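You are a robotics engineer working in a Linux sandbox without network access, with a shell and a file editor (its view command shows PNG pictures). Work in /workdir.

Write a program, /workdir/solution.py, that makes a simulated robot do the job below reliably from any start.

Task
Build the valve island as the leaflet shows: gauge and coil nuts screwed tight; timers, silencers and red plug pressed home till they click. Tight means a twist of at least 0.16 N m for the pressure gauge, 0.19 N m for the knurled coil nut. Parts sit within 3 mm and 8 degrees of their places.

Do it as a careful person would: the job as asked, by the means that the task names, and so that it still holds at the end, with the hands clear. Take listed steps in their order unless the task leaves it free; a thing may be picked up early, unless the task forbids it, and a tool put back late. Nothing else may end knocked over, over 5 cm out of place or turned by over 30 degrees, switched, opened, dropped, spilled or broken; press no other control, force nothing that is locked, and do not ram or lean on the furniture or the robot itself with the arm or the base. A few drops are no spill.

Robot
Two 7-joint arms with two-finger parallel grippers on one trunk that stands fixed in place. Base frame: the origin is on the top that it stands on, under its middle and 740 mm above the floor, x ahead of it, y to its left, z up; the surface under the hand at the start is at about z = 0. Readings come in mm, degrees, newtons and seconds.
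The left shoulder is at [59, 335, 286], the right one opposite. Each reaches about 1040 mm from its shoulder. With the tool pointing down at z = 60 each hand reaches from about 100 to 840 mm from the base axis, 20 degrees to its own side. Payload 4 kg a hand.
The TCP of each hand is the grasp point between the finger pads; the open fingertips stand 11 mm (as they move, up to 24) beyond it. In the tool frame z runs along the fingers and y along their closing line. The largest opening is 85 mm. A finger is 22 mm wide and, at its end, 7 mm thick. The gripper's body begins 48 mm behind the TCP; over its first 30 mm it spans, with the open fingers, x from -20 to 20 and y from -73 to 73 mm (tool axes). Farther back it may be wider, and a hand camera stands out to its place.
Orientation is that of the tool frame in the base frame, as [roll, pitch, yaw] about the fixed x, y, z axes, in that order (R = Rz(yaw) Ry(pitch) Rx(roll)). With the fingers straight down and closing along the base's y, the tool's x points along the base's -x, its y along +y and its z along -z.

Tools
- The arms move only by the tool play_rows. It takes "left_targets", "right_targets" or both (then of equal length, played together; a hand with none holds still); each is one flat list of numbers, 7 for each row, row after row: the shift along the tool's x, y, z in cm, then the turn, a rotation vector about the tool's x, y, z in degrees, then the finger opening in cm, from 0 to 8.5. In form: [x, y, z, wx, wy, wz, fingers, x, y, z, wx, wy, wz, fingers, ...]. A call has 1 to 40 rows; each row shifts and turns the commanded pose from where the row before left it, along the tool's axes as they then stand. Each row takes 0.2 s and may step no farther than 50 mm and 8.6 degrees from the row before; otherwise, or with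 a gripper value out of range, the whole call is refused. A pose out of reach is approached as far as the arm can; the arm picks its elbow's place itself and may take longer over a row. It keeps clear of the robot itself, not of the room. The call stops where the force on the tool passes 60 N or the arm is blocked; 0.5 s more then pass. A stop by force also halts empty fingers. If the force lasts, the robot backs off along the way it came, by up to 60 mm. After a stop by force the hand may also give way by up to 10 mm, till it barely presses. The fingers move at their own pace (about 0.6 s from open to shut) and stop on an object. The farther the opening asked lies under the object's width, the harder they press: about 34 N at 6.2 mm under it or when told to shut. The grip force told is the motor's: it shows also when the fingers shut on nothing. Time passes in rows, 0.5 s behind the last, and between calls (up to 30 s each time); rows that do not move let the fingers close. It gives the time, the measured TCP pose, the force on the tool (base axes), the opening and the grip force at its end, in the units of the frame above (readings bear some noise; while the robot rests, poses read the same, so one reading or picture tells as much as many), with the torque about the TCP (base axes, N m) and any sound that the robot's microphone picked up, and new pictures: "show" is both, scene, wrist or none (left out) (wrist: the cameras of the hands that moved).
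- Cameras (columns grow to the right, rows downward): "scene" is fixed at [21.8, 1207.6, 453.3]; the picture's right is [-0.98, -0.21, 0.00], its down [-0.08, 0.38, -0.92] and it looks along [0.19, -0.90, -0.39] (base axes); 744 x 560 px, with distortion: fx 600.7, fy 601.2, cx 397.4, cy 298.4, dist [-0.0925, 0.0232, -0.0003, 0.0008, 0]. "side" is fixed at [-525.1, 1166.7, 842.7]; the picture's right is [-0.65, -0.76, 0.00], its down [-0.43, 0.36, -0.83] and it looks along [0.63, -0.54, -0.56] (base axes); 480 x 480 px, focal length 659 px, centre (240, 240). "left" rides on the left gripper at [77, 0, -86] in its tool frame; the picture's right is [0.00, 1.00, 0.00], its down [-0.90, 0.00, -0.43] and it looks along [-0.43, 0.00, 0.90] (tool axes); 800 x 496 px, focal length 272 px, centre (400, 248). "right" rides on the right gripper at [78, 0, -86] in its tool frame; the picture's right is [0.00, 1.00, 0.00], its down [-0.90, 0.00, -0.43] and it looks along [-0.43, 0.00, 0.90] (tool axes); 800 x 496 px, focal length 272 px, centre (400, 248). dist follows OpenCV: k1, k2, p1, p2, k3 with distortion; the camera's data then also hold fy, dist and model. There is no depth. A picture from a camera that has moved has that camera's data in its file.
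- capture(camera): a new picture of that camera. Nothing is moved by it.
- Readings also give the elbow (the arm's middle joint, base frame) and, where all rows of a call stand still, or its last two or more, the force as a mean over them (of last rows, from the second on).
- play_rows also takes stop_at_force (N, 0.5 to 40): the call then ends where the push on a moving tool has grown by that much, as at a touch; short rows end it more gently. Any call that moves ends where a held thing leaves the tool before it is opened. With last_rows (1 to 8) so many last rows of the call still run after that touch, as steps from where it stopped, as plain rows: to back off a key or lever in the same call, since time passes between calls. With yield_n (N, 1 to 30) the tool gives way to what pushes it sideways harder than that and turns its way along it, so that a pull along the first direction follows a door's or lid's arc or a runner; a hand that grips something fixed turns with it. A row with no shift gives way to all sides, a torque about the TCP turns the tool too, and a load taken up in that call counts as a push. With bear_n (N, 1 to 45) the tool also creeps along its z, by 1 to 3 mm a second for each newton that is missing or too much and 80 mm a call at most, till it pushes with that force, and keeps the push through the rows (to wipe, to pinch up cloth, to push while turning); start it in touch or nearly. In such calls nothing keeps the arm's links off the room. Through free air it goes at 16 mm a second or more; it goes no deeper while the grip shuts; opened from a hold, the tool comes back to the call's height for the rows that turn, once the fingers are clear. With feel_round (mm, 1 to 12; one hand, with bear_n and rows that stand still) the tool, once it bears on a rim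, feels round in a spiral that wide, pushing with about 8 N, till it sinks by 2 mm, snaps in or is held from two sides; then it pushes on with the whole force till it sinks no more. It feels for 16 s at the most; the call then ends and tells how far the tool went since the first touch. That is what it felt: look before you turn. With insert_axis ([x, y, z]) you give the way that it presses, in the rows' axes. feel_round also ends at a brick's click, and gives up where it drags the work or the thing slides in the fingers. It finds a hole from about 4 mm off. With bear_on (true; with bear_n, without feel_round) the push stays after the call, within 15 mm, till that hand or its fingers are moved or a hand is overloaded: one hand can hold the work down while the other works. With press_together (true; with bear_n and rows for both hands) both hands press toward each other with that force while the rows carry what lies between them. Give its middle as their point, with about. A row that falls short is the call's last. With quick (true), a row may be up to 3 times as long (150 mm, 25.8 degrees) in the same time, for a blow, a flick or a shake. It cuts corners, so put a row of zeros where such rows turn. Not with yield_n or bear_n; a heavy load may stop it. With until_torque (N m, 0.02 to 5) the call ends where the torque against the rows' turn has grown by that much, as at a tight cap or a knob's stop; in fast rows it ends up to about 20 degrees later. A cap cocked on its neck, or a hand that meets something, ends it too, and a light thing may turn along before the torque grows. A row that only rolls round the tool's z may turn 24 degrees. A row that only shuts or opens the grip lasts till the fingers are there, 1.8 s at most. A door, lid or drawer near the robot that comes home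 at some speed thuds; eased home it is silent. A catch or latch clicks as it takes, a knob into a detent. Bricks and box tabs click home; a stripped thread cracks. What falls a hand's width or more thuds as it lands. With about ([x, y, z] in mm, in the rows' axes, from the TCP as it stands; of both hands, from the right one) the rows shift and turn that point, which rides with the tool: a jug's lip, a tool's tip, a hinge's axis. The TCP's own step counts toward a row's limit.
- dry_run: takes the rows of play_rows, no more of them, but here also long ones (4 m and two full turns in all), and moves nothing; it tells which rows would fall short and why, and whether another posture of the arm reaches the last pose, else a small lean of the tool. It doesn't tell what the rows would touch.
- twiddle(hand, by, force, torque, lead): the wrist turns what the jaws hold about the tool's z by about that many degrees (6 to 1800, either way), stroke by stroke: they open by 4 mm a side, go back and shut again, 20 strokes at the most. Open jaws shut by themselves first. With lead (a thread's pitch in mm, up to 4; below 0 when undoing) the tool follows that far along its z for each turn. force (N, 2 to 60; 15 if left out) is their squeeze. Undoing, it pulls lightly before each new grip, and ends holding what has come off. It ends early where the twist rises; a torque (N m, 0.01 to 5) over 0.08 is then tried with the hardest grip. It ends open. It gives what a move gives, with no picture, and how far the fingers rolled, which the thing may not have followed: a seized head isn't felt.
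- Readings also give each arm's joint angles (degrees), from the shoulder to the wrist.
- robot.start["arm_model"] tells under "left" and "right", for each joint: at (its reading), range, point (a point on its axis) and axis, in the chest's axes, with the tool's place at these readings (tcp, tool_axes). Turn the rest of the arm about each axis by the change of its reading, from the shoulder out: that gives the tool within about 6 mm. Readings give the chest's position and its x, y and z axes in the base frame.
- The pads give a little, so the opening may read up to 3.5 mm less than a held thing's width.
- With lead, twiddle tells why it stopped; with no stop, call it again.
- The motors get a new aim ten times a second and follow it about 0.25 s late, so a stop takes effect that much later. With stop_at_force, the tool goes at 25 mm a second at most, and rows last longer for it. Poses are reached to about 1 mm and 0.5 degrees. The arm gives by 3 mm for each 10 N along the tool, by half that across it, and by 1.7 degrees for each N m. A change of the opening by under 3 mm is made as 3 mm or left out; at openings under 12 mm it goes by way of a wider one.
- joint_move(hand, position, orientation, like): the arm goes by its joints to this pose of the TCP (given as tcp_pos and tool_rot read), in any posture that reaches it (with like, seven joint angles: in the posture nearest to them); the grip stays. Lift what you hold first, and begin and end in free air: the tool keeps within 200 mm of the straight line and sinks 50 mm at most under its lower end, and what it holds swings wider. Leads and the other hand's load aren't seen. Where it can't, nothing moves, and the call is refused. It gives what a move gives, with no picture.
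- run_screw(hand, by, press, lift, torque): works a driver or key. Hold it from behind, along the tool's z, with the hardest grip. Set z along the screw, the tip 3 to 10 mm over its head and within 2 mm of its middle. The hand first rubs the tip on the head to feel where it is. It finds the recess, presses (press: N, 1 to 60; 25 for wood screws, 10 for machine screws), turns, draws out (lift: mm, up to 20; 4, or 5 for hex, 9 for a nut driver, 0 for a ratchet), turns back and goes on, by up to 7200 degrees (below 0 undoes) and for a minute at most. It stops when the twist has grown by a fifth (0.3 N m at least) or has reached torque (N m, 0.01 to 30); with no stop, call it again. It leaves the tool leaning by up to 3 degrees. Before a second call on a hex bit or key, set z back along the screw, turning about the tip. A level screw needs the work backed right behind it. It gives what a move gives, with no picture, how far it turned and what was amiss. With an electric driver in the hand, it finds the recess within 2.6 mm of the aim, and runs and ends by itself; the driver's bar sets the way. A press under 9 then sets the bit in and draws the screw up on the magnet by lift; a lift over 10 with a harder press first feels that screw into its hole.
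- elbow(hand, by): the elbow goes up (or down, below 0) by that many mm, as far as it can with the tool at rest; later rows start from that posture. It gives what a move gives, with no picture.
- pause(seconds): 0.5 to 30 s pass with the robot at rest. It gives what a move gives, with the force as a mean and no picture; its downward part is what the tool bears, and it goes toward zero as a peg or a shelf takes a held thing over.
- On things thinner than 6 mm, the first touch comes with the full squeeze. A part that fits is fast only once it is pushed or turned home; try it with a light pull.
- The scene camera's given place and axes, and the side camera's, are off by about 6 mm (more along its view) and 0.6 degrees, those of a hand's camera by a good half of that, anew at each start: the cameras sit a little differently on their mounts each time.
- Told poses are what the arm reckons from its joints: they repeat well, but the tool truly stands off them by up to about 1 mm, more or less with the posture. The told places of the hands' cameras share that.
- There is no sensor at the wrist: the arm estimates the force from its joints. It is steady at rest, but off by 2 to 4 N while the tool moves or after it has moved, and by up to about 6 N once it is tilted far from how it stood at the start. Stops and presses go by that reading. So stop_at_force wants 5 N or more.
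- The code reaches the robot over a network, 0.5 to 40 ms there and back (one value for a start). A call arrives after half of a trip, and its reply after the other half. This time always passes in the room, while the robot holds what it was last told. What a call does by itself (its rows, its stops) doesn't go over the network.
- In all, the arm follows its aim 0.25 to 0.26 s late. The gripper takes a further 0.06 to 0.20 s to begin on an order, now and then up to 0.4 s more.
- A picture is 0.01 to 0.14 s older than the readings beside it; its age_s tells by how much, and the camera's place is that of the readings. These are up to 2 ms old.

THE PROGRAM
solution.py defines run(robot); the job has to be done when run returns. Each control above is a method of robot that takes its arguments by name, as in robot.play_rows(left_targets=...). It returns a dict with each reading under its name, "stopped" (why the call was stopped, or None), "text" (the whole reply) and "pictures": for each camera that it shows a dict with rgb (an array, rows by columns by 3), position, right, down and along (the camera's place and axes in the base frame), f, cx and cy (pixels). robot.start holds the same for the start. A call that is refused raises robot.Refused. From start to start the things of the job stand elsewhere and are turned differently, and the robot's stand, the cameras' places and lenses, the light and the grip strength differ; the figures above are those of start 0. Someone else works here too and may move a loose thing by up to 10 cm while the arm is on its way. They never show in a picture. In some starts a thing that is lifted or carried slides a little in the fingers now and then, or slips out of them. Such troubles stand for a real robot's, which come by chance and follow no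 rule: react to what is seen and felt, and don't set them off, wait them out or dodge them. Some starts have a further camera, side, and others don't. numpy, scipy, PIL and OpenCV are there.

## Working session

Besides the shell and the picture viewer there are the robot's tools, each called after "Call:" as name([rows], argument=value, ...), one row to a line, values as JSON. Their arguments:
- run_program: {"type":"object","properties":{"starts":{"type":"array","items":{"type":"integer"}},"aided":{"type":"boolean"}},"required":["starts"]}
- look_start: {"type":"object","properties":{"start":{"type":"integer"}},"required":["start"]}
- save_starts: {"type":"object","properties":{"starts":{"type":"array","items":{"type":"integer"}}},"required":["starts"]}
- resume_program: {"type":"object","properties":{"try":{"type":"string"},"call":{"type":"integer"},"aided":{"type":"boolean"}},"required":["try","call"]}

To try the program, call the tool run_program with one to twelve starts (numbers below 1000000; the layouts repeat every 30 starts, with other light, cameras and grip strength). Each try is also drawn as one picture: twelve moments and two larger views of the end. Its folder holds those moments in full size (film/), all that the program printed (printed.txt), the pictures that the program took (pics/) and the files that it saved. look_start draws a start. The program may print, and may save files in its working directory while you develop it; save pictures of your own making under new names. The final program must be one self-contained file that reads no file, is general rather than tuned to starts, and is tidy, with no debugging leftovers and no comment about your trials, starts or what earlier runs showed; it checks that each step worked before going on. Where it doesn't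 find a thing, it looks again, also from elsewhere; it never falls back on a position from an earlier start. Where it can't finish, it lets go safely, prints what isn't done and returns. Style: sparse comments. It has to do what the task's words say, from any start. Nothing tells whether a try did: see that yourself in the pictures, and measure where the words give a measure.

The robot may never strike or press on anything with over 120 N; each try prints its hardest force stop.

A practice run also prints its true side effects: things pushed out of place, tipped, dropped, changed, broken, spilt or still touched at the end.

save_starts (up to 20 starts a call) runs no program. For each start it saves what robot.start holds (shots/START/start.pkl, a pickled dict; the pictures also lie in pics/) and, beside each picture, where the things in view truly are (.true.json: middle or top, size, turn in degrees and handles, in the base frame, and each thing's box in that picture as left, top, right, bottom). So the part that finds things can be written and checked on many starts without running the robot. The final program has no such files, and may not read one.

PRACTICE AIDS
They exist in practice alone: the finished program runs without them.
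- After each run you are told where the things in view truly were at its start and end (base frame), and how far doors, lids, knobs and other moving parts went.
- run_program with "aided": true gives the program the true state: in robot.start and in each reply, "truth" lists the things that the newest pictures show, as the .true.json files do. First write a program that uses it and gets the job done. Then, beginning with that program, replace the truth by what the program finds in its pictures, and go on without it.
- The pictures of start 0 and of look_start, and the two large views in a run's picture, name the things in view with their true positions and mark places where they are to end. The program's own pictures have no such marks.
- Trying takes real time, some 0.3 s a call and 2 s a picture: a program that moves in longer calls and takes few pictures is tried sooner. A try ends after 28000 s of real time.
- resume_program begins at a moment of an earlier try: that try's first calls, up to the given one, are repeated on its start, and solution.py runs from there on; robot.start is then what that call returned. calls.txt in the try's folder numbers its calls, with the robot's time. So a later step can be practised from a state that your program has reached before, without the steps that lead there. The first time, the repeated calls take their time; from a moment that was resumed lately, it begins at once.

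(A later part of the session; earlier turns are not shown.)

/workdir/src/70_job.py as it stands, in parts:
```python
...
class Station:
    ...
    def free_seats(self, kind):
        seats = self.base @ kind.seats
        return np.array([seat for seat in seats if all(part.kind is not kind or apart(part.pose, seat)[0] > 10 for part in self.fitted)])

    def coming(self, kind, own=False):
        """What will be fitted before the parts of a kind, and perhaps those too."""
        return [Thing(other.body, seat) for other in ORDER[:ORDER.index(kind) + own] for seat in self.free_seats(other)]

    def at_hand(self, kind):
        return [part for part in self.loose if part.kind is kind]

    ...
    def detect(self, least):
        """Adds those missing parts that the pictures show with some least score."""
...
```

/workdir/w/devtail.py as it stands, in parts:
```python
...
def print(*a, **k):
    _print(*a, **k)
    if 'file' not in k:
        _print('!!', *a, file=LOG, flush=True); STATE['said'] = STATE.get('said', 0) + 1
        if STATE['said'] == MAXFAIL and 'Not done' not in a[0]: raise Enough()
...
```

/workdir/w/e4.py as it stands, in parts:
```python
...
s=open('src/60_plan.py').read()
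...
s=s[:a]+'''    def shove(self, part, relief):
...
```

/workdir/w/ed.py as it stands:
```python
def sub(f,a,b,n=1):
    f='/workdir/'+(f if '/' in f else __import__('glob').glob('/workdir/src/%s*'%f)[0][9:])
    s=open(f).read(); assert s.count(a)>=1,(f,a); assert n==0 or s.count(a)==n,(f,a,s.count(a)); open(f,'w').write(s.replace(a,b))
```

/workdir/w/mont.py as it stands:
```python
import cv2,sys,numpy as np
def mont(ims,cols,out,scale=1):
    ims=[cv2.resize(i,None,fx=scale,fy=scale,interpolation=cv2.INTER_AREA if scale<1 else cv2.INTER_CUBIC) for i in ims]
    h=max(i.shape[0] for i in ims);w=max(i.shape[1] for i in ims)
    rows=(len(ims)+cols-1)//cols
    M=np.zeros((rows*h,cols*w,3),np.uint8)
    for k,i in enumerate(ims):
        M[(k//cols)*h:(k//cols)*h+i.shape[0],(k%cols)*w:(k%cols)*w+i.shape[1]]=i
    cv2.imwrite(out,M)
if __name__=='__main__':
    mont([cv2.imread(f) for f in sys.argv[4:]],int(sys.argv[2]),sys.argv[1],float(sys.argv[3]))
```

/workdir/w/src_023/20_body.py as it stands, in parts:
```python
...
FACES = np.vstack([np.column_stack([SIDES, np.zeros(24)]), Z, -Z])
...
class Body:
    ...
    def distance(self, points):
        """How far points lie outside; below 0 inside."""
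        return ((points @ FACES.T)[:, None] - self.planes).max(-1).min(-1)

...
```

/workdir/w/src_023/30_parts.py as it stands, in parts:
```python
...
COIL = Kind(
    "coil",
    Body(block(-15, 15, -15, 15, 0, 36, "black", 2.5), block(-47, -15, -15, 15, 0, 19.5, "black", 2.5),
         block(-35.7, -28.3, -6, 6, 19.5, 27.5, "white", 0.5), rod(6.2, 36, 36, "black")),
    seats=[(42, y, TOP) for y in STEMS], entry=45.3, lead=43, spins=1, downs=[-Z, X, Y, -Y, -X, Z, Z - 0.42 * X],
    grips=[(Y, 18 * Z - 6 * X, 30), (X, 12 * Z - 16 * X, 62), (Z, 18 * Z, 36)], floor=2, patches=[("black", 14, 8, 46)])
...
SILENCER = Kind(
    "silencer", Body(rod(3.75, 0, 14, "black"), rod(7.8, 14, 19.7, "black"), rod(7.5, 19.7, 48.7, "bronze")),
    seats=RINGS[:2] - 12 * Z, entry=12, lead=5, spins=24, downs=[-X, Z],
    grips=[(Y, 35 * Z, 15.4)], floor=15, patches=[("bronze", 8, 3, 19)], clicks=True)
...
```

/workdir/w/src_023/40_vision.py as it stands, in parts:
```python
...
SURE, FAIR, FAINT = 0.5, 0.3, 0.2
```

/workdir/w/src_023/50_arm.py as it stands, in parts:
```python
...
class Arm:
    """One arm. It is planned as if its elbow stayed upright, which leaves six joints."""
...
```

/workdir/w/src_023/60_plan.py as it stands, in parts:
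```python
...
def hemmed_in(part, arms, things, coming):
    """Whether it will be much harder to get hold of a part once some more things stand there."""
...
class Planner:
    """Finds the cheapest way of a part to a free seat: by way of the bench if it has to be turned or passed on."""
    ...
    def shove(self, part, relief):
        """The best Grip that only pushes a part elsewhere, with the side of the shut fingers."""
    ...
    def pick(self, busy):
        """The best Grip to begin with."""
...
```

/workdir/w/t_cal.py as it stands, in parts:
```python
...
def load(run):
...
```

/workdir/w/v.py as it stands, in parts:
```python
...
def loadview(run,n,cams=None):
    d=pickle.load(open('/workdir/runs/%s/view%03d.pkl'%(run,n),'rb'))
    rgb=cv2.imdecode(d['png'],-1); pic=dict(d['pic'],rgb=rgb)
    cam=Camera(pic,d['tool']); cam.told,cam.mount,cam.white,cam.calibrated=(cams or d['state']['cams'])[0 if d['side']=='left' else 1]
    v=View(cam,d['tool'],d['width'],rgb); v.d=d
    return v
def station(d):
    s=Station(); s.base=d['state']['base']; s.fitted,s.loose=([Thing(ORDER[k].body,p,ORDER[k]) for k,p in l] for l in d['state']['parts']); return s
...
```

```bash
cd /workdir; free -m; cat /sys/fs/cgroup/memory.max /sys/fs/cgroup/memory.peak /sys/fs/cgroup/memory.events 2>/dev/null; n=$(grep -n '!!' runs/023_start9/log.txt | head -1 | cut -d: -f1); sed -n "$((n-135)),$((n-30))p" runs/023_start9/log.txt | grep -v judged | cut -c1-220
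```

```text
               total        used        free      shared  buff/cache   available
Mem:            3984         359        3323          13         528        3624
Swap:              0           0           0
stroke 46.15 False 1153.11 [-0.27, -0.1, -0.12] 41.50 
   . 260 t600 l n4 [302.4,620.1,97.1] e [-0.6,-1.0,0.9] 1.8 F [0.2,1.3,-1.2] Tz 0.00 w 35.30 q [-95,78,-100,116,76,94,141]
   . 261 t603 l n14 [302.1,621.0,96.8] e [-0.9,-0.1,1.6] 98.2 F [0.3,6.0,-0.1] Tz 0.04 w 24.80 q [-88,95,-118,116,82,118,176]
stroke 46.15 False 1106.95 [-0.02, 0.15, 0.04] 41.80 
   . 262 t605 l n4 [301.8,621.1,97.2] e [-1.2,-0.0,1.0] 1.9 F [0.7,2.2,-1.3] Tz 0.04 w 35.60 q [-95,78,-100,115,76,94,141]
   . 263 t605 l n1 [303.2,620.9,96.1] e [0.2,-0.2,-0.1] 0.3 F [-0.3,1.8,0.0] Tz -0.01 w 35.60 q [-95,79,-101,115,75,95,143]
   . 264 t608 l n14 [302.9,620.8,95.9] e [-0.1,-0.3,0.7] 98.1 F [0.6,5.5,-0.7] Tz 0.01 w 24.80 q [-88,95,-118,115,82,118,176]
stroke 46.15 False 1060.80 [-0.2, 0.23, 0.01] 42.50 
   . 265 t610 l n4 [302.8,619.9,96.0] e [-0.2,-1.2,-0.2] 1.9 F [0.7,2.1,-0.4] Tz -0.08 w 35.30 q [-95,78,-100,115,75,94,141]
   . 266 t612 l n14 [302.3,620.8,96.0] e [-0.7,-0.3,0.8] 98.3 F [0.0,5.8,0.7] Tz 0.06 w 24.10 q [-88,95,-118,116,82,118,176]
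stroke 46.15 False 1014.65 [0.06, 0.18, 0.06] 41.70 
   . 267 t614 l n4 [302.1,621.2,96.4] e [-0.9,0.1,0.2] 2.0 F [-0.4,0.4,0.2] Tz -0.03 w 34.60 q [-95,78,-100,115,76,94,141]
   . 268 t616 l n14 [302.0,620.9,96.2] e [-1.0,-0.2,1.0] 98.5 F [0.3,6.5,-0.8] Tz -0.02 w 24.80 q [-88,95,-118,116,82,118,176]
stroke 46.15 False 968.49 [-0.38, 0.1, -0.02] 41.30 
   . 269 t618 l n4 [301.5,620.1,96.6] e [-1.5,-1.0,0.4] 1.7 F [0.8,-0.1,0.0] Tz -0.02 w 35.60 q [-95,78,-100,116,76,94,141]
   . 270 t619 l n1 [303.4,621.1,96.3] e [0.4,-0.0,0.1] 0.4 F [0.3,0.2,-0.6] Tz 0.01 w 35.60 q [-95,79,-101,115,76,94,143]
   . 271 t621 l n14 [303.1,620.8,96.1] e [0.1,-0.3,0.9] 98.2 F [-2.4,5.6,0.3] Tz 0.09 w 24.80 q [-88,95,-118,115,82,118,176]
stroke 46.15 False 922.34 [-0.19, 0.04, 0.09] 41.40 
   . 272 t623 l n4 [303.3,619.1,96.5] e [0.3,-2.0,0.3] 1.8 F [0.2,0.9,0.4] Tz -0.09 w 35.30 q [-95,78,-101,116,76,94,141]
   . 273 t624 l n1 [302.9,621.4,96.2] e [-0.1,0.3,-0.0] 0.2 F [0.1,0.3,-0.7] Tz 0.07 w 35.30 q [-95,79,-101,115,75,95,143]
   . 274 t626 l n14 [302.8,620.8,95.9] e [-0.2,-0.3,0.7] 98.1 F [2.0,4.2,0.4] Tz 0.01 w 24.10 q [-88,95,-118,115,82,118,176]
stroke 46.15 False 876.18 [-0.18, 0.11, 0.01] 41.70 
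   . 275 t628 l n4 [302.9,618.7,95.9] e [-0.1,-2.4,-0.3] 1.7 F [-0.9,1.0,0.5] Tz 0.04 w 34.60 q [-94,78,-100,115,75,94,141]
   . 276 t628 l n1 [303.0,621.0,95.8] e [0.0,-0.1,-0.4] 0.2 F [-0.6,-0.1,-0.4] Tz 0.14 w 34.60 q [-95,79,-100,115,75,94,144]
   . 277 t630 l n14 [302.7,620.7,95.6] e [-0.3,-0.4,0.4] 98.2 F [-0.1,5.7,-0.1] Tz 0.01 w 24.40 q [-88,95,-118,115,82,118,176]
stroke 46.15 False 830.03 [-0.08, 0.12, 0.01] 41.80 
   . 278 t633 l n4 [302.9,619.4,96.1] e [-0.1,-1.7,-0.1] 1.9 F [-0.3,0.1,-0.6] Tz 0.05 w 35.30 q [-94,78,-100,115,75,94,141]
   . 279 t633 l n1 [302.9,620.8,95.9] e [-0.1,-0.3,-0.3] 0.4 F [0.1,0.2,0.0] Tz 0.11 w 35.30 q [-95,79,-101,115,76,94,144]
   . 280 t635 l n14 [302.6,621.0,95.7] e [-0.4,-0.1,0.5] 98.2 F [0.0,5.8,-0.2] Tz 0.08 w 24.80 q [-88,95,-118,115,82,118,176]
stroke 46.15 False 783.88 [-0.05, -0.15, 0.08] 41.40 
   . 281 t638 l n4 [302.7,619.2,96.1] e [-0.3,-1.9,-0.1] 1.6 F [-0.7,0.3,0.5] Tz -0.03 w 35.60 q [-95,78,-100,116,76,94,141]
   . 282 t638 l n1 [302.8,621.9,95.9] e [-0.2,0.8,-0.3] 0.3 F [0.0,-0.1,-0.1] Tz 0.08 w 35.60 q [-95,79,-101,115,76,95,143]
   . 283 t640 l n14 [302.8,620.7,95.7] e [-0.2,-0.4,0.5] 98.0 F [0.4,4.3,0.1] Tz 0.11 w 24.80 q [-88,95,-118,115,82,118,176]
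stroke 46.15 False 737.72 [-0.12, 0.08, 0.11] 42.00 
   . 284 t642 l n4 [303.0,618.7,96.5] e [0.0,-2.4,0.3] 1.7 F [0.0,1.0,0.1] Tz -0.07 w 35.30 q [-95,78,-101,116,75,94,141]
   . 285 t643 l n1 [302.6,620.8,95.1] e [-0.4,-0.3,-1.1] 0.5 F [0.6,0.2,0.1] Tz 0.11 w 35.30 q [-95,79,-101,115,76,94,143]
   . 286 t645 l n14 [302.4,621.0,96.2] e [-0.6,-0.1,1.0] 98.1 F [0.5,7.3,-0.8] Tz 0.01 w 24.10 q [-88,95,-118,115,82,118,176]
stroke 46.15 False 691.57 [-0.2, 0.02, 0.01] 42.20 
   . 287 t647 l n4 [302.7,619.1,97.1] e [-0.3,-2.0,0.9] 1.8 F [0.6,0.4,0.5] Tz 0.22 w 35.30 q [-95,78,-101,116,76,94,141]
   . 288 t648 l n1 [303.0,620.9,95.4] e [0.0,-0.2,-0.8] 0.4 F [0.4,0.1,0.0] Tz 0.08 w 35.30 q [-95,79,-101,115,75,95,144]
   . 289 t650 l n14 [302.3,621.0,95.4] e [-0.7,-0.1,0.2] 98.2 F [1.3,6.3,0.7] Tz 0.10 w 24.80 q [-88,95,-118,115,82,118,176]
stroke 46.15 False 645.41 [-0.21, 0.18, 0.1] 41.70 
   . 290 t652 l n4 [302.6,619.8,95.7] e [-0.4,-1.3,-0.5] 1.8 F [0.2,1.2,-0.3] Tz -0.01 w 35.30 q [-95,79,-100,116,76,94,141]
   . 291 t656 l n14 [302.0,621.1,95.5] e [-1.0,0.0,0.3] 98.1 F [-0.9,6.5,1.0] Tz 0.14 w 24.80 q [-88,95,-118,116,82,117,176]
stroke 46.15 False 599.26 [0.08, -0.05, 0.14] 41.70 
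   . 292 t658 l n4 [302.1,620.9,95.9] e [-0.9,-0.2,-0.3] 1.8 F [-0.5,0.0,-1.1] Tz -0.05 w 35.60 q [-95,78,-100,115,75,94,141]
   . 293 t660 l n14 [301.8,621.2,95.6] e [-1.2,0.1,0.4] 98.3 F [-1.0,3.5,-0.1] Tz 0.09 w 24.10 q [-88,95,-118,116,82,118,176]
stroke 46.15 False 553.11 [-0.12, -0.05, 0.09] 41.50 
   . 294 t662 l n4 [302.2,619.3,95.8] e [-0.8,-1.8,-0.4] 1.7 F [-0.9,1.4,0.0] Tz -0.07 w 34.60 q [-94,78,-100,116,76,94,141]
   . 295 t662 l n1 [303.1,620.8,95.8] e [0.1,-0.3,-0.4] 0.3 F [-0.5,0.3,-0.3] Tz 0.09 w 35.30 q [-95,79,-100,115,75,95,144]
   . 296 t664 l n14 [302.7,620.7,95.6] e [-0.3,-0.4,0.4] 98.0 F [-0.8,7.3,0.1] Tz 0.07 w 24.80 q [-88,95,-118,115,82,118,175]
stroke 46.15 False 506.95 [-0.2, 0.01, 0.07] 41.50 
   . 297 t667 l n4 [302.3,619.6,96.5] e [-0.7,-1.5,0.3] 1.8 F [0.5,1.0,0.1] Tz -0.12 w 35.30 q [-95,78,-100,115,75,94,141]
   . 298 t667 l n1 [303.9,620.3,95.0] e [0.9,-0.8,-1.2] 0.4 F [-0.8,0.3,0.9] Tz 0.05 w 35.30 q [-95,79,-101,115,75,94,143]
   . 299 t670 l n14 [303.6,620.4,95.1] e [0.6,-0.7,-0.1] 98.1 F [-1.1,6.2,0.2] Tz 0.15 w 24.80 q [-88,95,-118,115,82,118,176]
stroke 46.15 False 460.80 [-0.14, -0.13, 0.15] 42.00 
   . 300 t672 l n4 [303.7,619.2,95.8] e [0.7,-1.9,-0.4] 1.6 F [0.0,0.3,-1.3] Tz 0.24 w 35.60 q [-94,78,-100,115,75,94,141]
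   . 301 t672 l n1 [302.9,620.6,95.9] e [-0.1,-0.5,-0.3] 0.4 F [-0.4,1.6,-0.4] Tz 0.14 w 35.60 q [-95,79,-101,115,75,94,143]
   . 302 t674 l n14 [302.5,621.0,95.7] e [-0.5,-0.1,0.5] 98.2 F [1.8,4.3,-0.4] Tz -0.13 w 24.40 q [-88,95,-118,115,82,118,176]
stroke 46.15 False 414.65 [-0.19, 0.14, -0.13] 42.00 
   . 303 t676 l n4 [302.4,618.3,95.9] e [-0.6,-2.8,-0.3] 1.6 F [0.1,0.8,-1.0] Tz 0.10 w 35.30 q [-94,78,-100,116,76,94,141]
   . 304 t677 l n1 [303.4,620.7,96.0] e [0.4,-0.4,-0.2] 0.4 F [0.0,0.3,-0.1] Tz -0.04 w 35.30 q [-95,79,-101,115,75,95,144]
   . 305 t679 l n14 [302.9,620.9,95.7] e [-0.1,-0.2,0.5] 98.1 F [0.3,7.5,-0.7] Tz 0.14 w 24.40 q [-88,95,-118,115,82,118,176]
stroke 46.15 False 368.49 [-0.12, 0.08, 0.14] 41.80 
   . 306 t681 l n4 [302.6,620.0,95.6] e [-0.4,-1.1,-0.6] 1.9 F [-0.3,0.7,0.6] Tz 0.10 w 35.30 q [-95,79,-100,115,76,94,141]
   . 307 t683 l n14 [302.2,621.0,96.2] e [-0.8,-0.1,1.0] 98.2 F [-0.2,6.6,-0.3] Tz 0.08 w 24.80 q [-88,95,-118,116,82,118,176]
stroke 46.15 False 322.34 [-0.18, -0.02, 0.08] 41.70 
   . 308 t686 l n4 [302.4,621.0,96.0] e [-0.6,-0.1,-0.2] 1.8 F [0.8,0.8,-0.2] Tz 0.04 w 34.60 q [-95,79,-100,116,76,94,141]
   . 309 t688 l n14 [302.0,621.2,95.8] e [-1.0,0.1,0.6] 98.4 F [0.6,5.4,-0.7] Tz -0.05 w 24.80 q [-88,95,-118,116,82,118,176]
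stroke 46.15 False 276.18 [0.04, 0.06, -0.05] 42.40 
   . 310 t690 l n4 [301.7,620.1,96.7] e [-1.3,-1.0,0.5] 1.7 F [0.6,0.4,-1.0] Tz -0.09 w 35.30 q [-95,78,-100,116,76,94,141]
   . 311 t690 l n1 [303.4,621.0,95.0] e [0.4,-0.1,-1.2] 0.4 F [-0.7,1.0,-1.0] Tz 0.08 w 35.30 q [-95,79,-101,115,76,94,143]
   . 312 t692 l n14 [303.1,620.7,95.6] e [0.1,-0.4,0.4] 98.2 F [0.9,5.0,-0.2] Tz 0.06 w 24.40 q [-88,95,-118,115,82,118,176]
stroke 46.15 False 230.03 [-0.27, 0.06, 0.06] 41.80 
   . 313 t695 l n4 [302.6,619.6,96.1] e [-0.4,-1.5,-0.1] 1.7 F [0.7,1.0,-0.7] Tz -0.06 w 35.30 q [-95,78,-100,116,76,94,141]
   . 314 t695 l n1 [303.0,621.0,95.7] e [0.0,-0.1,-0.5] 0.4 F [0.9,0.3,-0.1] Tz 0.08 w 35.30 q [-95,79,-101,115,75,95,144]
   . 315 t698 l n14 [302.8,621.0,95.5] e [-0.2,-0.1,0.3] 97.8 F [-2.7,5.1,-1.0] Tz 0.12 w 24.80 q [-88,95,-118,115,82,117,176]
stroke 46.15 False 183.88 [-0.07, 0.15, 0.12] 41.60 
   . 316 t700 l n4 [302.6,619.8,95.8] e [-0.4,-1.3,-0.4] 1.8 F [-0.3,1.5,-1.1] Tz 0.02 w 34.60 q [-95,78,-100,115,75,94,141]
   . 317 t702 l n14 [302.3,620.9,95.9] e [-0.7,-0.2,0.7] 97.9 F [-0.1,7.2,-0.5] Tz -0.13 w 24.80 q [-88,95,-118,116,82,117,175]
stroke 46.15 False 137.72 [-0.05, 0.05, -0.13] 42.10 
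   . 318 t704 l n4 [302.2,621.0,96.0] e [-0.8,-0.1,-0.2] 2.3 F [-0.2,0.7,-0.9] Tz -0.01 w 34.60 q [-95,78,-100,115,75,94,141]
   . 319 t707 l n14 [302.0,621.0,95.7] e [-1.0,-0.1,0.5] 98.5 F [0.8,4.4,0.7] Tz 0.13 w 24.10 q [-88,94,-118,116,82,117,176]
stroke 46.15 False 91.57 [-0.15, 0.07, 0.13] 41.70 
   . 320 t708 l n4 [302.4,619.2,96.3] e [-0.6,-1.9,0.1] 1.5 F [0.0,1.0,-0.2] Tz -0.06 w 35.30 q [-94,78,-100,116,75,94,141]
   . 321 t709 l n1 [303.1,620.8,96.4] e [0.1,-0.3,0.2] 0.2 F [0.8,0.4,-1.0] Tz -0.08 w 35.30 q [-95,79,-101,115,75,94,144]
   . 322 t712 l n14 [302.7,620.8,96.2] e [-0.3,-0.3,1.0] 98.2 F [-1.2,6.8,0.5] Tz 0.07 w 24.80 q [-88,95,-118,115,82,118,176]
stroke 46.15 False 45.41 [0.0, -0.23, 0.07] 41.90 
   . 323 t715 l n4 [303.0,619.3,96.7] e [0.0,-1.8,0.5] 1.9 F [-0.2,0.4,-0.2] Tz 0.00 w 35.60 q [-95,78,-100,115,75,94,141]
   . 324 t716 l n1 [302.4,620.9,95.3] e [-0.6,-0.2,-0.9] 0.3 F [0.3,0.3,0.0] Tz 0.07 w 35.60 q [-95,79,-101,115,76,94,144]
   . 325 t717 l n14 [302.4,620.9,95.4] e [-0.6,-0.2,0.2] 98.2 F [-0.5,7.3,0.2] Tz 0.12 w 24.80 q [-88,95,-118,115,82,118,176]
stroke 46.15 False -0.74 [-0.16, -0.17, 0.12] 42.10 
   . 326 t720 l n4 [302.6,619.4,95.6] e [-0.4,-1.7,-0.6] 1.7 F [-0.6,0.6,-1.6] Tz 0.00 w 34.60 q [-95,79,-100,115,75,94,141]
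   . 327 t720 l n1 [303.0,620.8,96.7] e [0.0,-0.3,0.5] 0.2 F [-0.4,0.2,-1.6] Tz -0.02 w 34.60 q [-95,79,-101,115,75,95,143]
   . 328 t722 l n14 [302.6,621.1,96.6] e [-0.4,0.0,1.4] 98.3 F [0.5,4.4,-0.9] Tz 0.06 w 24.40 q [-88,95,-118,115,82,117,176]
stroke 46.15 False -46.89 [-0.21, 0.02, 0.06] 41.70 
   . 329 t724 l n4 [302.8,618.3,96.0] e [-0.2,-2.8,-0.2] 1.4 F [-1.2,1.0,-0.5] Tz 0.14 w 35.30 q [-94,78,-100,116,75,94,141]
   . 330 t725 l n1 [303.3,621.2,96.2] e [0.3,0.1,-0.0] 0.4 F [-0.6,0.1,-0.9] Tz -0.03 w 35.30 q [-95,79,-101,115,75,94,143]
   . 331 t727 l n14 [303.0,620.7,96.0] e [0.0,-0.4,0.8] 98.3 F [1.3,2.7,-1.4] Tz -0.06 w 24.40 q [-88,95,-118,115,82,118,176]
stroke 46.15 False -93.05 [-0.04, 0.29, -0.06] 41.80 
   . 332 t728 l n4 [302.9,618.4,96.7] e [-0.1,-2.7,0.5] 1.5 F [1.1,0.9,-0.1] Tz -0.03 w 35.30 q [-94,78,-100,116,75,94,141]
   . 333 t729 l n1 [303.1,620.5,96.3] e [0.1,-0.6,0.1] 0.4 F [-0.1,1.4,0.3] Tz 0.04 w 35.30 q [-95,79,-101,115,75,94,144]
   . 334 t731 l n14 [302.7,620.8,96.2] e [-0.3,-0.3,1.0] 97.9 F [-0.4,6.1,-0.7] Tz 0.09 w 24.80 q [-88,95,-118,115,82,118,176]
stroke 46.15 False -139.20 [-0.08, 0.09, 0.09] 41.50 
   . 335 t734 l n4 [302.4,619.8,95.9] e [-0.6,-1.3,-0.3] 2.0 F [0.4,-0.3,0.0] Tz -0.04 w 34.60 q [-95,78,-100,115,75,94,141]
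   . 336 t736 l n14 [302.0,620.9,96.4] e [-1.0,-0.2,1.2] 98.1 F [-0.6,8.2,0.0] Tz -0.09 w 24.80 q [-88,95,-118,116,82,118,175]
```

```bash
cd /workdir; n=$(grep -n '^pick left coil nut' runs/023_start9/log.txt | tail -1 | cut -d: -f1); sed -n "$((n-8)),$((n+60))p" runs/023_start9/log.txt | grep -v judged | cut -c1-230
```

```text
   . 186 t471 l n17 [303.5,564.6,96.2] e [0.3,-0.6,0.4] 98.8 F [1.1,2.1,0.2] Tz -0.18 w 24.10 q [7,47,80,125,-57,60,-68] STOP the torque grew by the amount asked;
stroke 22.50 True -18.27 [-0.13, 0.33, -0.18] 42.10 
   . 187 t473 l n3 [303.2,565.3,95.9] e [0.1,0.1,-0.3] 0.7 F [0.0,1.1,1.1] Tz 0.03 w 35.30 q [8,58,91,126,-62,72,-82]
   . 188 t474 l n17 [303.2,564.8,95.8] e [0.0,-0.4,0.0] 119.4 F [-0.3,0.1,0.6] Tz 0.07 w 24.80 q [8,57,90,126,-62,72,-82] STOP the torque grew by the amount asked;
stroke 0.00 True -18.27 [-0.04, 0.22, 0.07] 41.90 
   . 189 t475 l n1 [303.1,564.8,95.7] e [-0.1,0.0,-0.1] 0.6 F [0.1,0.5,0.7] Tz 0.20 w 35.60 q [8,57,90,126,-62,72,-82]
   . 190 t476 l n2 [303.5,564.6,150.7] e [0.3,-0.2,-0.1] 0.6 F [-0.4,1.3,-1.9] Tz -0.03 w 35.60 q [12,53,98,122,-54,77,-87]
== checkpoint 190 fitted 6 cpu 44
pick left coil nut [227.74,322.63,7.04] cost 29.86 <[234.5, 324.4, 29.5] z[-0.25, -0.06, -0.97] x[0.93, 0.25, -0.25]> [3.0,32.0,143.0,-9.0,19.0,-3.0] None 25 10
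   . 191 t479 l n1 [303.6,564.8,150.8] e [0.4,0.0,0.0] 0.6 F [-0.2,0.7,-0.1] Tz 0.12 w 35.60 q [-10,20,43,121,-18,46,-130]
   . 192 t484 l n26 [233.4,324.7,84.6] e [-1.1,0.3,0.1] 0.2 F [0.7,0.7,0.8] Tz 0.15 w 35.60 q [-10,21,-8,140,0,34,-12]
view 24 <[233.4, 324.7, 84.6] z[-0.25, -0.07, -0.97] x[0.93, 0.25, -0.25]> [0.1,0.2,-0.04] [-1.82,0.24,0.39]
  rests 0:0.39 0:0.38 1:0.16 2:0.14
confirm coil nut [0.59,-0.13,-0.03] 0.14 0.39
   . 194 t485 l n1 [234.4,325.1,71.5] e [-0.6,0.8,0.0] 0.2 F [-0.8,1.3,0.1] Tz 0.14 w 35.60 q [-10,23,-8,141,0,30,-13]
   . 195 t487 l n6 [234.2,323.8,42.8] e [-0.8,-0.5,-0.7] 0.2 F [-0.3,0.9,0.9] Tz 0.10 w 35.60 q [-9,30,-7,142,1,23,-13]
   . 196 t488 l n2 [235.3,324.1,35.4] e [0.3,-0.2,0.9] 0.1 F [-0.6,0.6,1.1] Tz 0.20 w 35.60 q [-9,31,-7,142,1,21,-13]
   . 197 t489 l n2 [235.4,324.1,29.1] e [0.4,-0.2,-0.4] 0.1 F [-0.4,1.7,1.3] Tz 0.21 w 35.60 q [-8,33,-6,143,1,19,-13]
   . 198 t490 l n1 [235.4,324.1,29.0] e [0.4,-0.2,-0.5] 0.1 F [-0.4,1.7,1.3] Tz 0.21 w 24.80 q [-8,33,-6,143,1,19,-13]
put True <[302.9, 620.6, 68.0] z[-0.0, 0.0, 1.0] x[1.0, -0.0, 0.0]> cost 26.90 <[309.3, 624.3, 96.9] z[-0.22, -0.13, -0.97] x[0.84, 0.48, -0.26]> [46.0,36.0,101.0,5.0,57.0,13.0]
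   . 199 t493 l n14 [308.8,624.3,119.2] e [-0.5,-0.0,1.0] 0.2 F [0.2,1.8,1.5] Tz 0.15 w 24.80 q [-44,34,4,100,2,61,17]
view 25 <[308.8, 624.3, 119.2] z[-0.22, -0.13, -0.97] x[0.84, 0.48, -0.26]> [0.01,0.14,0.05] [-1.55,-0.42,0.34]
   truth in hand [-1.45,-0.58,-0.29] 1.00 0
in hand [0.99,0.03,-0.75] [-0.05,0.61,0.01] 16.88 [1.16,0.0,-0.88] [-0.06,1.18,0.02] 17.08 
local base [0.01,0.52,-0.22] 0.52
   . 201 t494 l n1 [309.1,624.3,119.1] e [-0.2,-0.0,0.9] 0.3 F [0.2,1.9,0.9] Tz 0.20 w 24.80 q [-43,34,5,100,2,61,16]
   . 202 t495 l n3 [309.0,623.9,110.8] e [0.4,-0.3,-0.7] 0.2 F [0.8,1.2,0.8] Tz 0.30 w 24.80 q [-43,35,5,100,2,60,16]
   . 203 t496 l n1 [308.1,624.9,108.8] e [-0.6,0.6,0.8] 0.3 F [0.8,0.7,0.4] Tz 0.22 w 24.80 q [-43,35,5,100,2,60,16]
   . 204 t498 l n6 [310.0,624.7,104.5] e [1.4,0.4,2.8] 0.3 F [2.4,3.7,0.3] Tz 0.29 w 24.80 q [-43,35,5,100,2,59,16] STOP the force on the tool changed by as 
enter [1.45,0.42,-1.02] 
   . 205 t503 l n23 [296.5,615.8,104.1] e [-0.2,-0.6,0.2] 0.4 F [3.8,2.3,1.7] Tz -0.03 w 24.80 q [-85,26,-40,131,48,18,146]
let go at 7.91 False
   . 206 t504 l n1 [296.5,615.7,104.1] e [-0.2,-0.7,0.2] 0.4 F [0.5,1.2,0.2] Tz 0.00 w 33.70 q [-85,26,-40,131,48,18,146]
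   . 207 t506 l n6 [301.3,620.7,130.1] e [-1.7,-0.4,-1.1] 0.4 F [0.0,0.9,-0.5] Tz 0.05 w 33.70 q [-93,42,-66,113,46,58,170]
   . 208 t508 l n8 [301.0,620.8,94.5] e [-2.0,-0.3,-1.7] 0.5 F [0.4,0.6,1.3] Tz 0.15 w 33.70 q [-92,47,-65,115,53,56,164]
   . 209 t509 l n2 [300.9,620.9,94.9] e [-2.1,-0.2,-1.3] 0.5 F [0.4,0.6,1.3] Tz 0.14 w 33.70 q [-92,47,-65,115,53,56,164]
   . 210 t510 l n1 [303.4,621.4,95.9] e [0.4,0.3,-0.3] 0.4 F [-0.6,0.7,-0.1] Tz 0.01 w 33.70 q [-92,47,-65,115,53,56,164]
   . 211 t513 l n14 [303.0,621.0,95.8] e [0.0,-0.1,0.6] 98.2 F [0.2,4.7,-0.4] Tz -0.03 w 24.80 q [-88,95,-118,115,82,118,176]
stroke 46.15 False 1983.88 [-0.05, 0.16, -0.03] 41.90 
   . 212 t515 l n4 [302.8,617.9,96.2] e [-0.2,-3.2,-0.0] 1.4 F [0.6,0.7,0.2] Tz 0.02 w 35.30 q [-94,78,-100,116,75,94,141]
   . 213 t516 l n1 [303.5,620.7,96.1] e [0.5,-0.4,-0.1] 0.4 F [-0.1,-0.7,0.2] Tz -0.01 w 35.30 q [-95,79,-100,115,75,95,143]
   . 214 t518 l n14 [303.1,620.7,96.0] e [0.1,-0.4,0.8] 98.2 F [-1.8,6.0,-0.4] Tz -0.07 w 24.40 q [-88,95,-118,115,82,118,176]
stroke 46.15 False 1937.72 [0.04, -0.26, -0.07] 42.00 
   . 215 t520 l n4 [302.8,619.9,96.6] e [-0.2,-1.2,0.4] 1.9 F [0.7,-0.5,-0.6] Tz -0.01 w 34.60 q [-95,78,-100,115,75,94,141]
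   . 216 t522 l n14 [302.4,620.8,96.7] e [-0.6,-0.3,1.5] 97.9 F [0.3,6.2,-1.0] Tz 0.12 w 24.40 q [-88,95,-118,116,82,118,175]
stroke 46.15 False 1891.57 [-0.2, 0.12, 0.12] 42.00 
   . 217 t524 l n4 [302.2,621.1,97.0] e [-0.8,-0.0,0.8] 2.2 F [-0.5,1.2,-0.5] Tz 0.04 w 35.30 q [-95,78,-100,115,75,94,141]
   . 218 t526 l n14 [302.0,621.0,96.8] e [-1.0,-0.1,1.6] 98.1 F [-1.9,3.8,0.7] Tz 0.00 w 24.80 q [-88,95,-118,116,82,118,175]
stroke 46.15 False 1845.41 [-0.24, -0.03, 0.0] 42.00 
   . 219 t528 l n4 [302.5,619.2,96.9] e [-0.5,-1.9,0.7] 1.7 F [0.2,1.0,0.3] Tz -0.13 w 35.60 q [-94,78,-100,116,75,94,141]
   . 220 t529 l n1 [302.8,620.7,96.0] e [-0.2,-0.4,-0.2] 0.3 F [-0.2,0.3,0.1] Tz -0.05 w 35.60 q [-95,79,-101,115,75,94,143]
   . 221 t531 l n14 [303.3,620.6,95.8] e [0.3,-0.5,0.6] 98.5 F [1.7,4.1,-0.1] Tz 0.01 w 24.40 q [-88,95,-118,115,82,118,176]
stroke 46.15 False 1799.26 [-0.15, 0.22, 0.01] 41.80 
   . 222 t533 l n4 [302.9,618.4,96.1] e [-0.1,-2.7,-0.1] 1.5 F [-0.9,1.6,-1.3] Tz 0.14 w 35.30 q [-94,78,-100,116,75,94,141]
   . 223 t533 l n1 [303.5,620.7,95.8] e [0.5,-0.4,-0.4] 0.5 F [-1.2,0.7,-0.7] Tz 0.06 w 35.30 q [-95,79,-101,115,75,94,144]
   . 224 t536 l n14 [303.1,620.8,95.7] e [0.1,-0.3,0.5] 98.1 F [0.1,6.7,-0.6] Tz 0.03 w 24.40 q [-88,95,-118,115,82,118,176]
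```

```bash
cd /workdir; cat w/v.py w/load.py | head -80; cat w/t3.py | head -30; cat w/ed.py
```

```text
exec(open('/workdir/w/load.py').read())
def loadview(run,n,cams=None):
    d=pickle.load(open('/workdir/runs/%s/view%03d.pkl'%(run,n),'rb'))
    rgb=cv2.imdecode(d['png'],-1); pic=dict(d['pic'],rgb=rgb)
    cam=Camera(pic,d['tool']); cam.told,cam.mount,cam.white,cam.calibrated=(cams or d['state']['cams'])[0 if d['side']=='left' else 1]
    v=View(cam,d['tool'],d['width'],rgb); v.d=d
    return v
def station(d):
    s=Station(); s.base=d['state']['base']; s.fitted,s.loose=([Thing(ORDER[k].body,p,ORDER[k]) for k,p in l] for l in d['state']['parts']); return s
def held(v):
    k,g=v.d['held']; return Thing(ORDER[k].body,v.tool@inv(g),ORDER[k])
import sys,glob,pickle,time
sys.path.insert(0,'/workdir/w')
from mont import mont
VERBOSE=0
def fmt(a):
    import numpy as np
    if isinstance(a,np.ndarray) and a.shape==(4,4): return '<%s z%s x%s>'%(a[:3,3].round(1).tolist(),a[:3,2].round(2).tolist(),a[:3,0].round(2).tolist())
    if isinstance(a,np.ndarray): return str(a.astype(float).round(2).tolist())
    if isinstance(a,float): return '%.2f'%a
    return str(a)
def note(*a,quiet=False):
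    if VERBOSE>quiet: print(*map(fmt,a))
for f in sorted(glob.glob('/workdir/src/*.py')): exec(compile(open(f).read(),f,'exec'))
exec(open('/workdir/w/cent.py').read())
np.set_printoptions(suppress=True,precision=2,linewidth=160)
def draw(v,things,scale=1,gamma=.8,crop=None,col=(255,0,255)):
    im=cv2.resize((255*(v.image[...,::-1].clip(0,255)/255.)**gamma).astype(np.uint8),None,fx=scale,fy=scale,interpolation=cv2.INTER_CUBIC)
    for t in things:
        P=apply(t.pose,t.body.edges(apply(inv(t.pose),v.eye))[0]);P=P[v.sees(P,[o for o in things if o is not t])]
        for p in (v.project(P)+.5)*scale-.5: cv2.circle(im,tuple(int(a) for a in np.round(p)),1 if scale>3.5 else 0,col,-1)
    if crop: im=cv2.getRectSubPix(im,crop,tuple(np.round(v.project(things[0].middle)*scale)+.5))
    return im
def oldviews(files):
    cam=None;V=[]
    for f in files:
        d=pickle.load(open('/workdir/runs/'+f+'.pkl','rb'));tool=d['tool'] if 'tool' in d else frame(d['R'],d['p'])
        cam=cam or Camera(d['pic'],tool);V.append(View(cam,tool,d.get('width',85),d['pic']['rgb']))
    return cam,V
__name__='x'
exec(open('/workdir/w/t_plan.py').read())
exec(open('/workdir/w/v.py').read())
VERBOSE=1
for run,call,kind in (('019_start13',357,SILENCER),('019_start13',27,SILENCER),('019_start1',None,PLUG),('019_start1',-1,PLUG)):
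    st=int(run.split('start')[1]);rb=R(st);arms=[Arm(rb,s) for s in ('left','right')];arms[0].toll=8
    cs=sorted(int(f.split('state')[1][:-4]) for f in glob.glob(f'runs/{run}/state*.pkl'));print(cs[:4],cs[-3:])
    d=pickle.load(open(f'runs/{run}/state{cs[-1] if call==-1 else call if call in cs else cs[2]}.pkl','rb'))
    if call==27: d=loadview(run,13).d['state']
    for a,m in zip(arms,d['aims']): a.aim,a.opening=m
    S=station(dict(state=d));t=time.time()
    parts=S.at_hand(kind)
    if call==27: parts=[p for p in parts if p.middle[0]<150]
    P=Planner(parts,S.free_seats(kind),S.base,arms,S.things);G=P.pick(arms[1])
    arm=G.arm;arm.opening=G.width+G.play
    print('path',arm.path(shifted(G.tool,HOVER*Z),Relief(S.things)) is not None,'%.1fs'%(time.time()-t))
    g=P.shove(parts[0],P.relief);print('drag',g.cost,fmt(g.tool),g.push)
def sub(f,a,b,n=1):
    f='/workdir/'+(f if '/' in f else __import__('glob').glob('/workdir/src/%s*'%f)[0][9:])
    s=open(f).read(); assert s.count(a)>=1,(f,a); assert n==0 or s.count(a)==n,(f,a,s.count(a)); open(f,'w').write(s.replace(a,b))
```

```bash
cd /workdir; cat > w/t_mem.py <<'EOF'
exec(open('/workdir/w/v.py').read())
import tracemalloc,resource
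def rss(): return resource.getrusage(resource.RUSAGE_SELF).ru_maxrss/1e3
print('base',rss())
V=[loadview('023_start10',n) for n in range(1,11)]
S=station(V[-1].d);S.views=V
for v in V: v.camera=V[-1].camera
tracemalloc.start();t=time.time()
S.detect(FAIR)
print('detect peak',tracemalloc.get_traced_memory(),rss(),time.time()-t,len(S.loose));tracemalloc.reset_peak()
EOF
python w/t_mem.py; sed -n 1,60p w/t_plan.py
```

```text
base 83.948
detect peak (63934543, 644748040) 789.708 54.81736493110657 13
exec(open('/workdir/w/load.py').read())
import os
NAME={'pressure gauge':GAUGE,'black solenoid coil':COIL,'knurled coil nut':NUT,'yellow cycle timer':TIMER,'bronze silencer':SILENCER,'red blanking plug':PLUG}
def true_parts(T,flip=0):
    out=[]
    for o in T:
        k=NAME.get(o['name'])
        if not k: continue
        c=np.array(o['centre'])
        if o['tilt']>150: R=rot(X,180)
        elif o['tilt']>40: R=rot(Z,o['yaw']+180*flip)@rot(Y,o['tilt'] if o['tilt']>95 else 90)@rot(Z,180)
        else: R=rot(Z,o['yaw']+90)
        T=frame(R,c-R@k.body.middle)
        low=apply(T,k.body.corners.reshape(-1,3))[:,2].min()
        out.append(Thing(k.body,shifted(T,-low*Z),k))
    return out
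def dbg(arm,goal,rel):
    for e in (arm.aim,goal):
        ps=shifted(e,np.outer([0,20,45,75,110,160,220],Z));print('   ',arm.side,fmt(e),arm.joints(e).round(),rel.clear(ps,arm.cloud,True).astype(int),arm.joints(ps)[:,2].round(),arm.part is not None)
class R:
    def __init__(s,st): s.start=pickle.load(open(f'/workdir/shots/{st}/start.pkl','rb'))
if __name__=='__main__':
  for st in [int(a) for a in sys.argv[3:]] or range(30):
    if len(os.environ.get('WIDE','')): LOWEST[:]=-170,-25,25,-181,0,-181;HIGHEST[:]=170,115,143.5,181,112,181
    VERBOSE=int(sys.argv[1]);t=time.time()
    rb=R(st);arms=[Arm(rb,s) for s in ('left','right')]
    base=frame(p=[*CENT[st],0]);loose=true_parts(truth(st),int(sys.argv[2]))
    fixed=[Thing(TRUNK,frame())]+[Thing(b,base) for b in (MANIFOLD,RACK,SURROUNDINGS)]
    busy=arms[0] if CENT[st][1]>400 else arms[1];out=[]
    for a,b in zip(arms,(80,-30)): a.aim=a.above(b,340,400)
    arms[1-arms.index(busy)].toll=8
    S=Station();S.base=base;S.loose=loose;s=''
    for p in list(loose):
        if MANIFOLD.distance(apply(inv(base),p.middle[None]))[0]<40 and hemmed_in(p,arms,S.things,S.coming(p.kind,True)):
          try:
            G=Planner([p],base@p.kind.seats,base,arms,S.things).pick(busy);arm=G.arm;loose.remove(p);arm.grasp=inv(p.pose)@G.tool;arm.width=G.width
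            p.pose=Planner([p],base@p.kind.seats,base,arms,S.things+S.coming(p.kind)).put(arm,False)[0];loose.append(p)
            s+=' early %s %s%d'%(p.kind.name,arm.side[0],G.cost)
          except Setback: s+=' earlyFAIL'
    out.append(s)
    for k in ORDER:
        seats=list(base@k.seats);s=''
        for it in range(9):
            parts=[p for p in loose if p.kind is k]
            if not parts: break
            P=Planner(parts,np.array(seats),base,arms,fixed+loose)
            try:
                G=P.pick(busy);arm,part,tool=G[1:4];busy=arm
                rel=Relief([x for x in fixed+loose if x is not part]);c1=effort(arm,tool[None],G.width,rel,G.play)[0]
                arm.opening=G.width+G.play
                r1=arm.path(shifted(tool,HOVER*Z),P.relief)
                if not r1: dbg(arm,shifted(tool,HOVER*Z),P.relief)
                loose.remove(part);arm.aim=tool;arm.grasp=inv(part.pose)@tool;arm.width=G.width;arm.part=part
                P=Planner([part],np.array(seats),base,arms,fixed+loose)
                pose,seat=P.put(arm,G.fitting)
                c2=effort(arm,shifted(pose@arm.grasp,k.short*Z*seat)[None],arm.width,P.relief,k.play if seat else 10)[0]
                r2=arm.path(shifted(pose@arm.grasp,(k.entry+15)*Z),P.relief)
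                if not r2: dbg(arm,shifted(pose@arm.grasp,(k.entry+15)*Z),P.relief)
                arm.aim=shifted(pose@arm.grasp,HOVER*Z);arm.part=None
                s+=' %s%s%d/%d%s'%(arm.side[0],'' if seat else '*' if G.play>5 else '^',c1,c2,'' if r1 and r2 else '!')
```

```bash
cd /workdir; cat > /tmp/e.py <<'EOF'
exec(open('w/ed.py').read())
sub('20',"""        return ((points @ FACES.T)[:, None] - self.planes).max(-1).min(-1)""","""        along = points @ FACES.T
        return np.min([(along - planes).max(-1) for planes in self.planes], 0)""")
EOF
python /tmp/e.py; cat >> w/t_mem.py <<'EOF'
class R:
    def __init__(s,st): s.start=pickle.load(open(f'/workdir/shots/{st}/start.pkl','rb'))
rb=R(10);arms=[Arm(rb,s) for s in ('left','right')]
for k in (COIL,SILENCER):
    t=time.time();P=Planner(S.at_hand(k),S.free_seats(k),S.base,arms,S.things);G=P.pick(arms[0]);print('pick',tracemalloc.get_traced_memory(),rss(),time.time()-t);tracemalloc.reset_peak()
    t=time.time();P.detours;print('detours',tracemalloc.get_traced_memory(),rss(),time.time()-t);tracemalloc.reset_peak()
    t=time.time();hemmed_in(G.part,arms,S.things,S.coming(k,True));print('hem',tracemalloc.get_traced_memory(),rss(),time.time()-t);tracemalloc.reset_peak()
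    t=time.time();P.shove(G.part,P.relief);print('shove',tracemalloc.get_traced_memory(),rss(),time.time()-t);tracemalloc.reset_peak()
    del P
EOF
python w/t_mem.py
```

```text
base 84.148
detect peak (63937365, 101048104) 263.572 53.25417447090149 13
pick (117945427, 268107659) 456.648 0.40985727310180664
detours (117988885, 134473989) 456.648 0.3919689655303955
hem (118587098, 231250828) 456.648 3.0424046516418457
shove (118653053, 176295501) 456.648 2.3728020191192627
pick (118785768, 224804032) 456.648 0.2761571407318115
detours (118822664, 152532269) 456.648 0.5343773365020752
hem (119240586, 230582610) 456.648 1.9916095733642578
shove (119245373, 175347381) 456.648 2.0140879154205322
```

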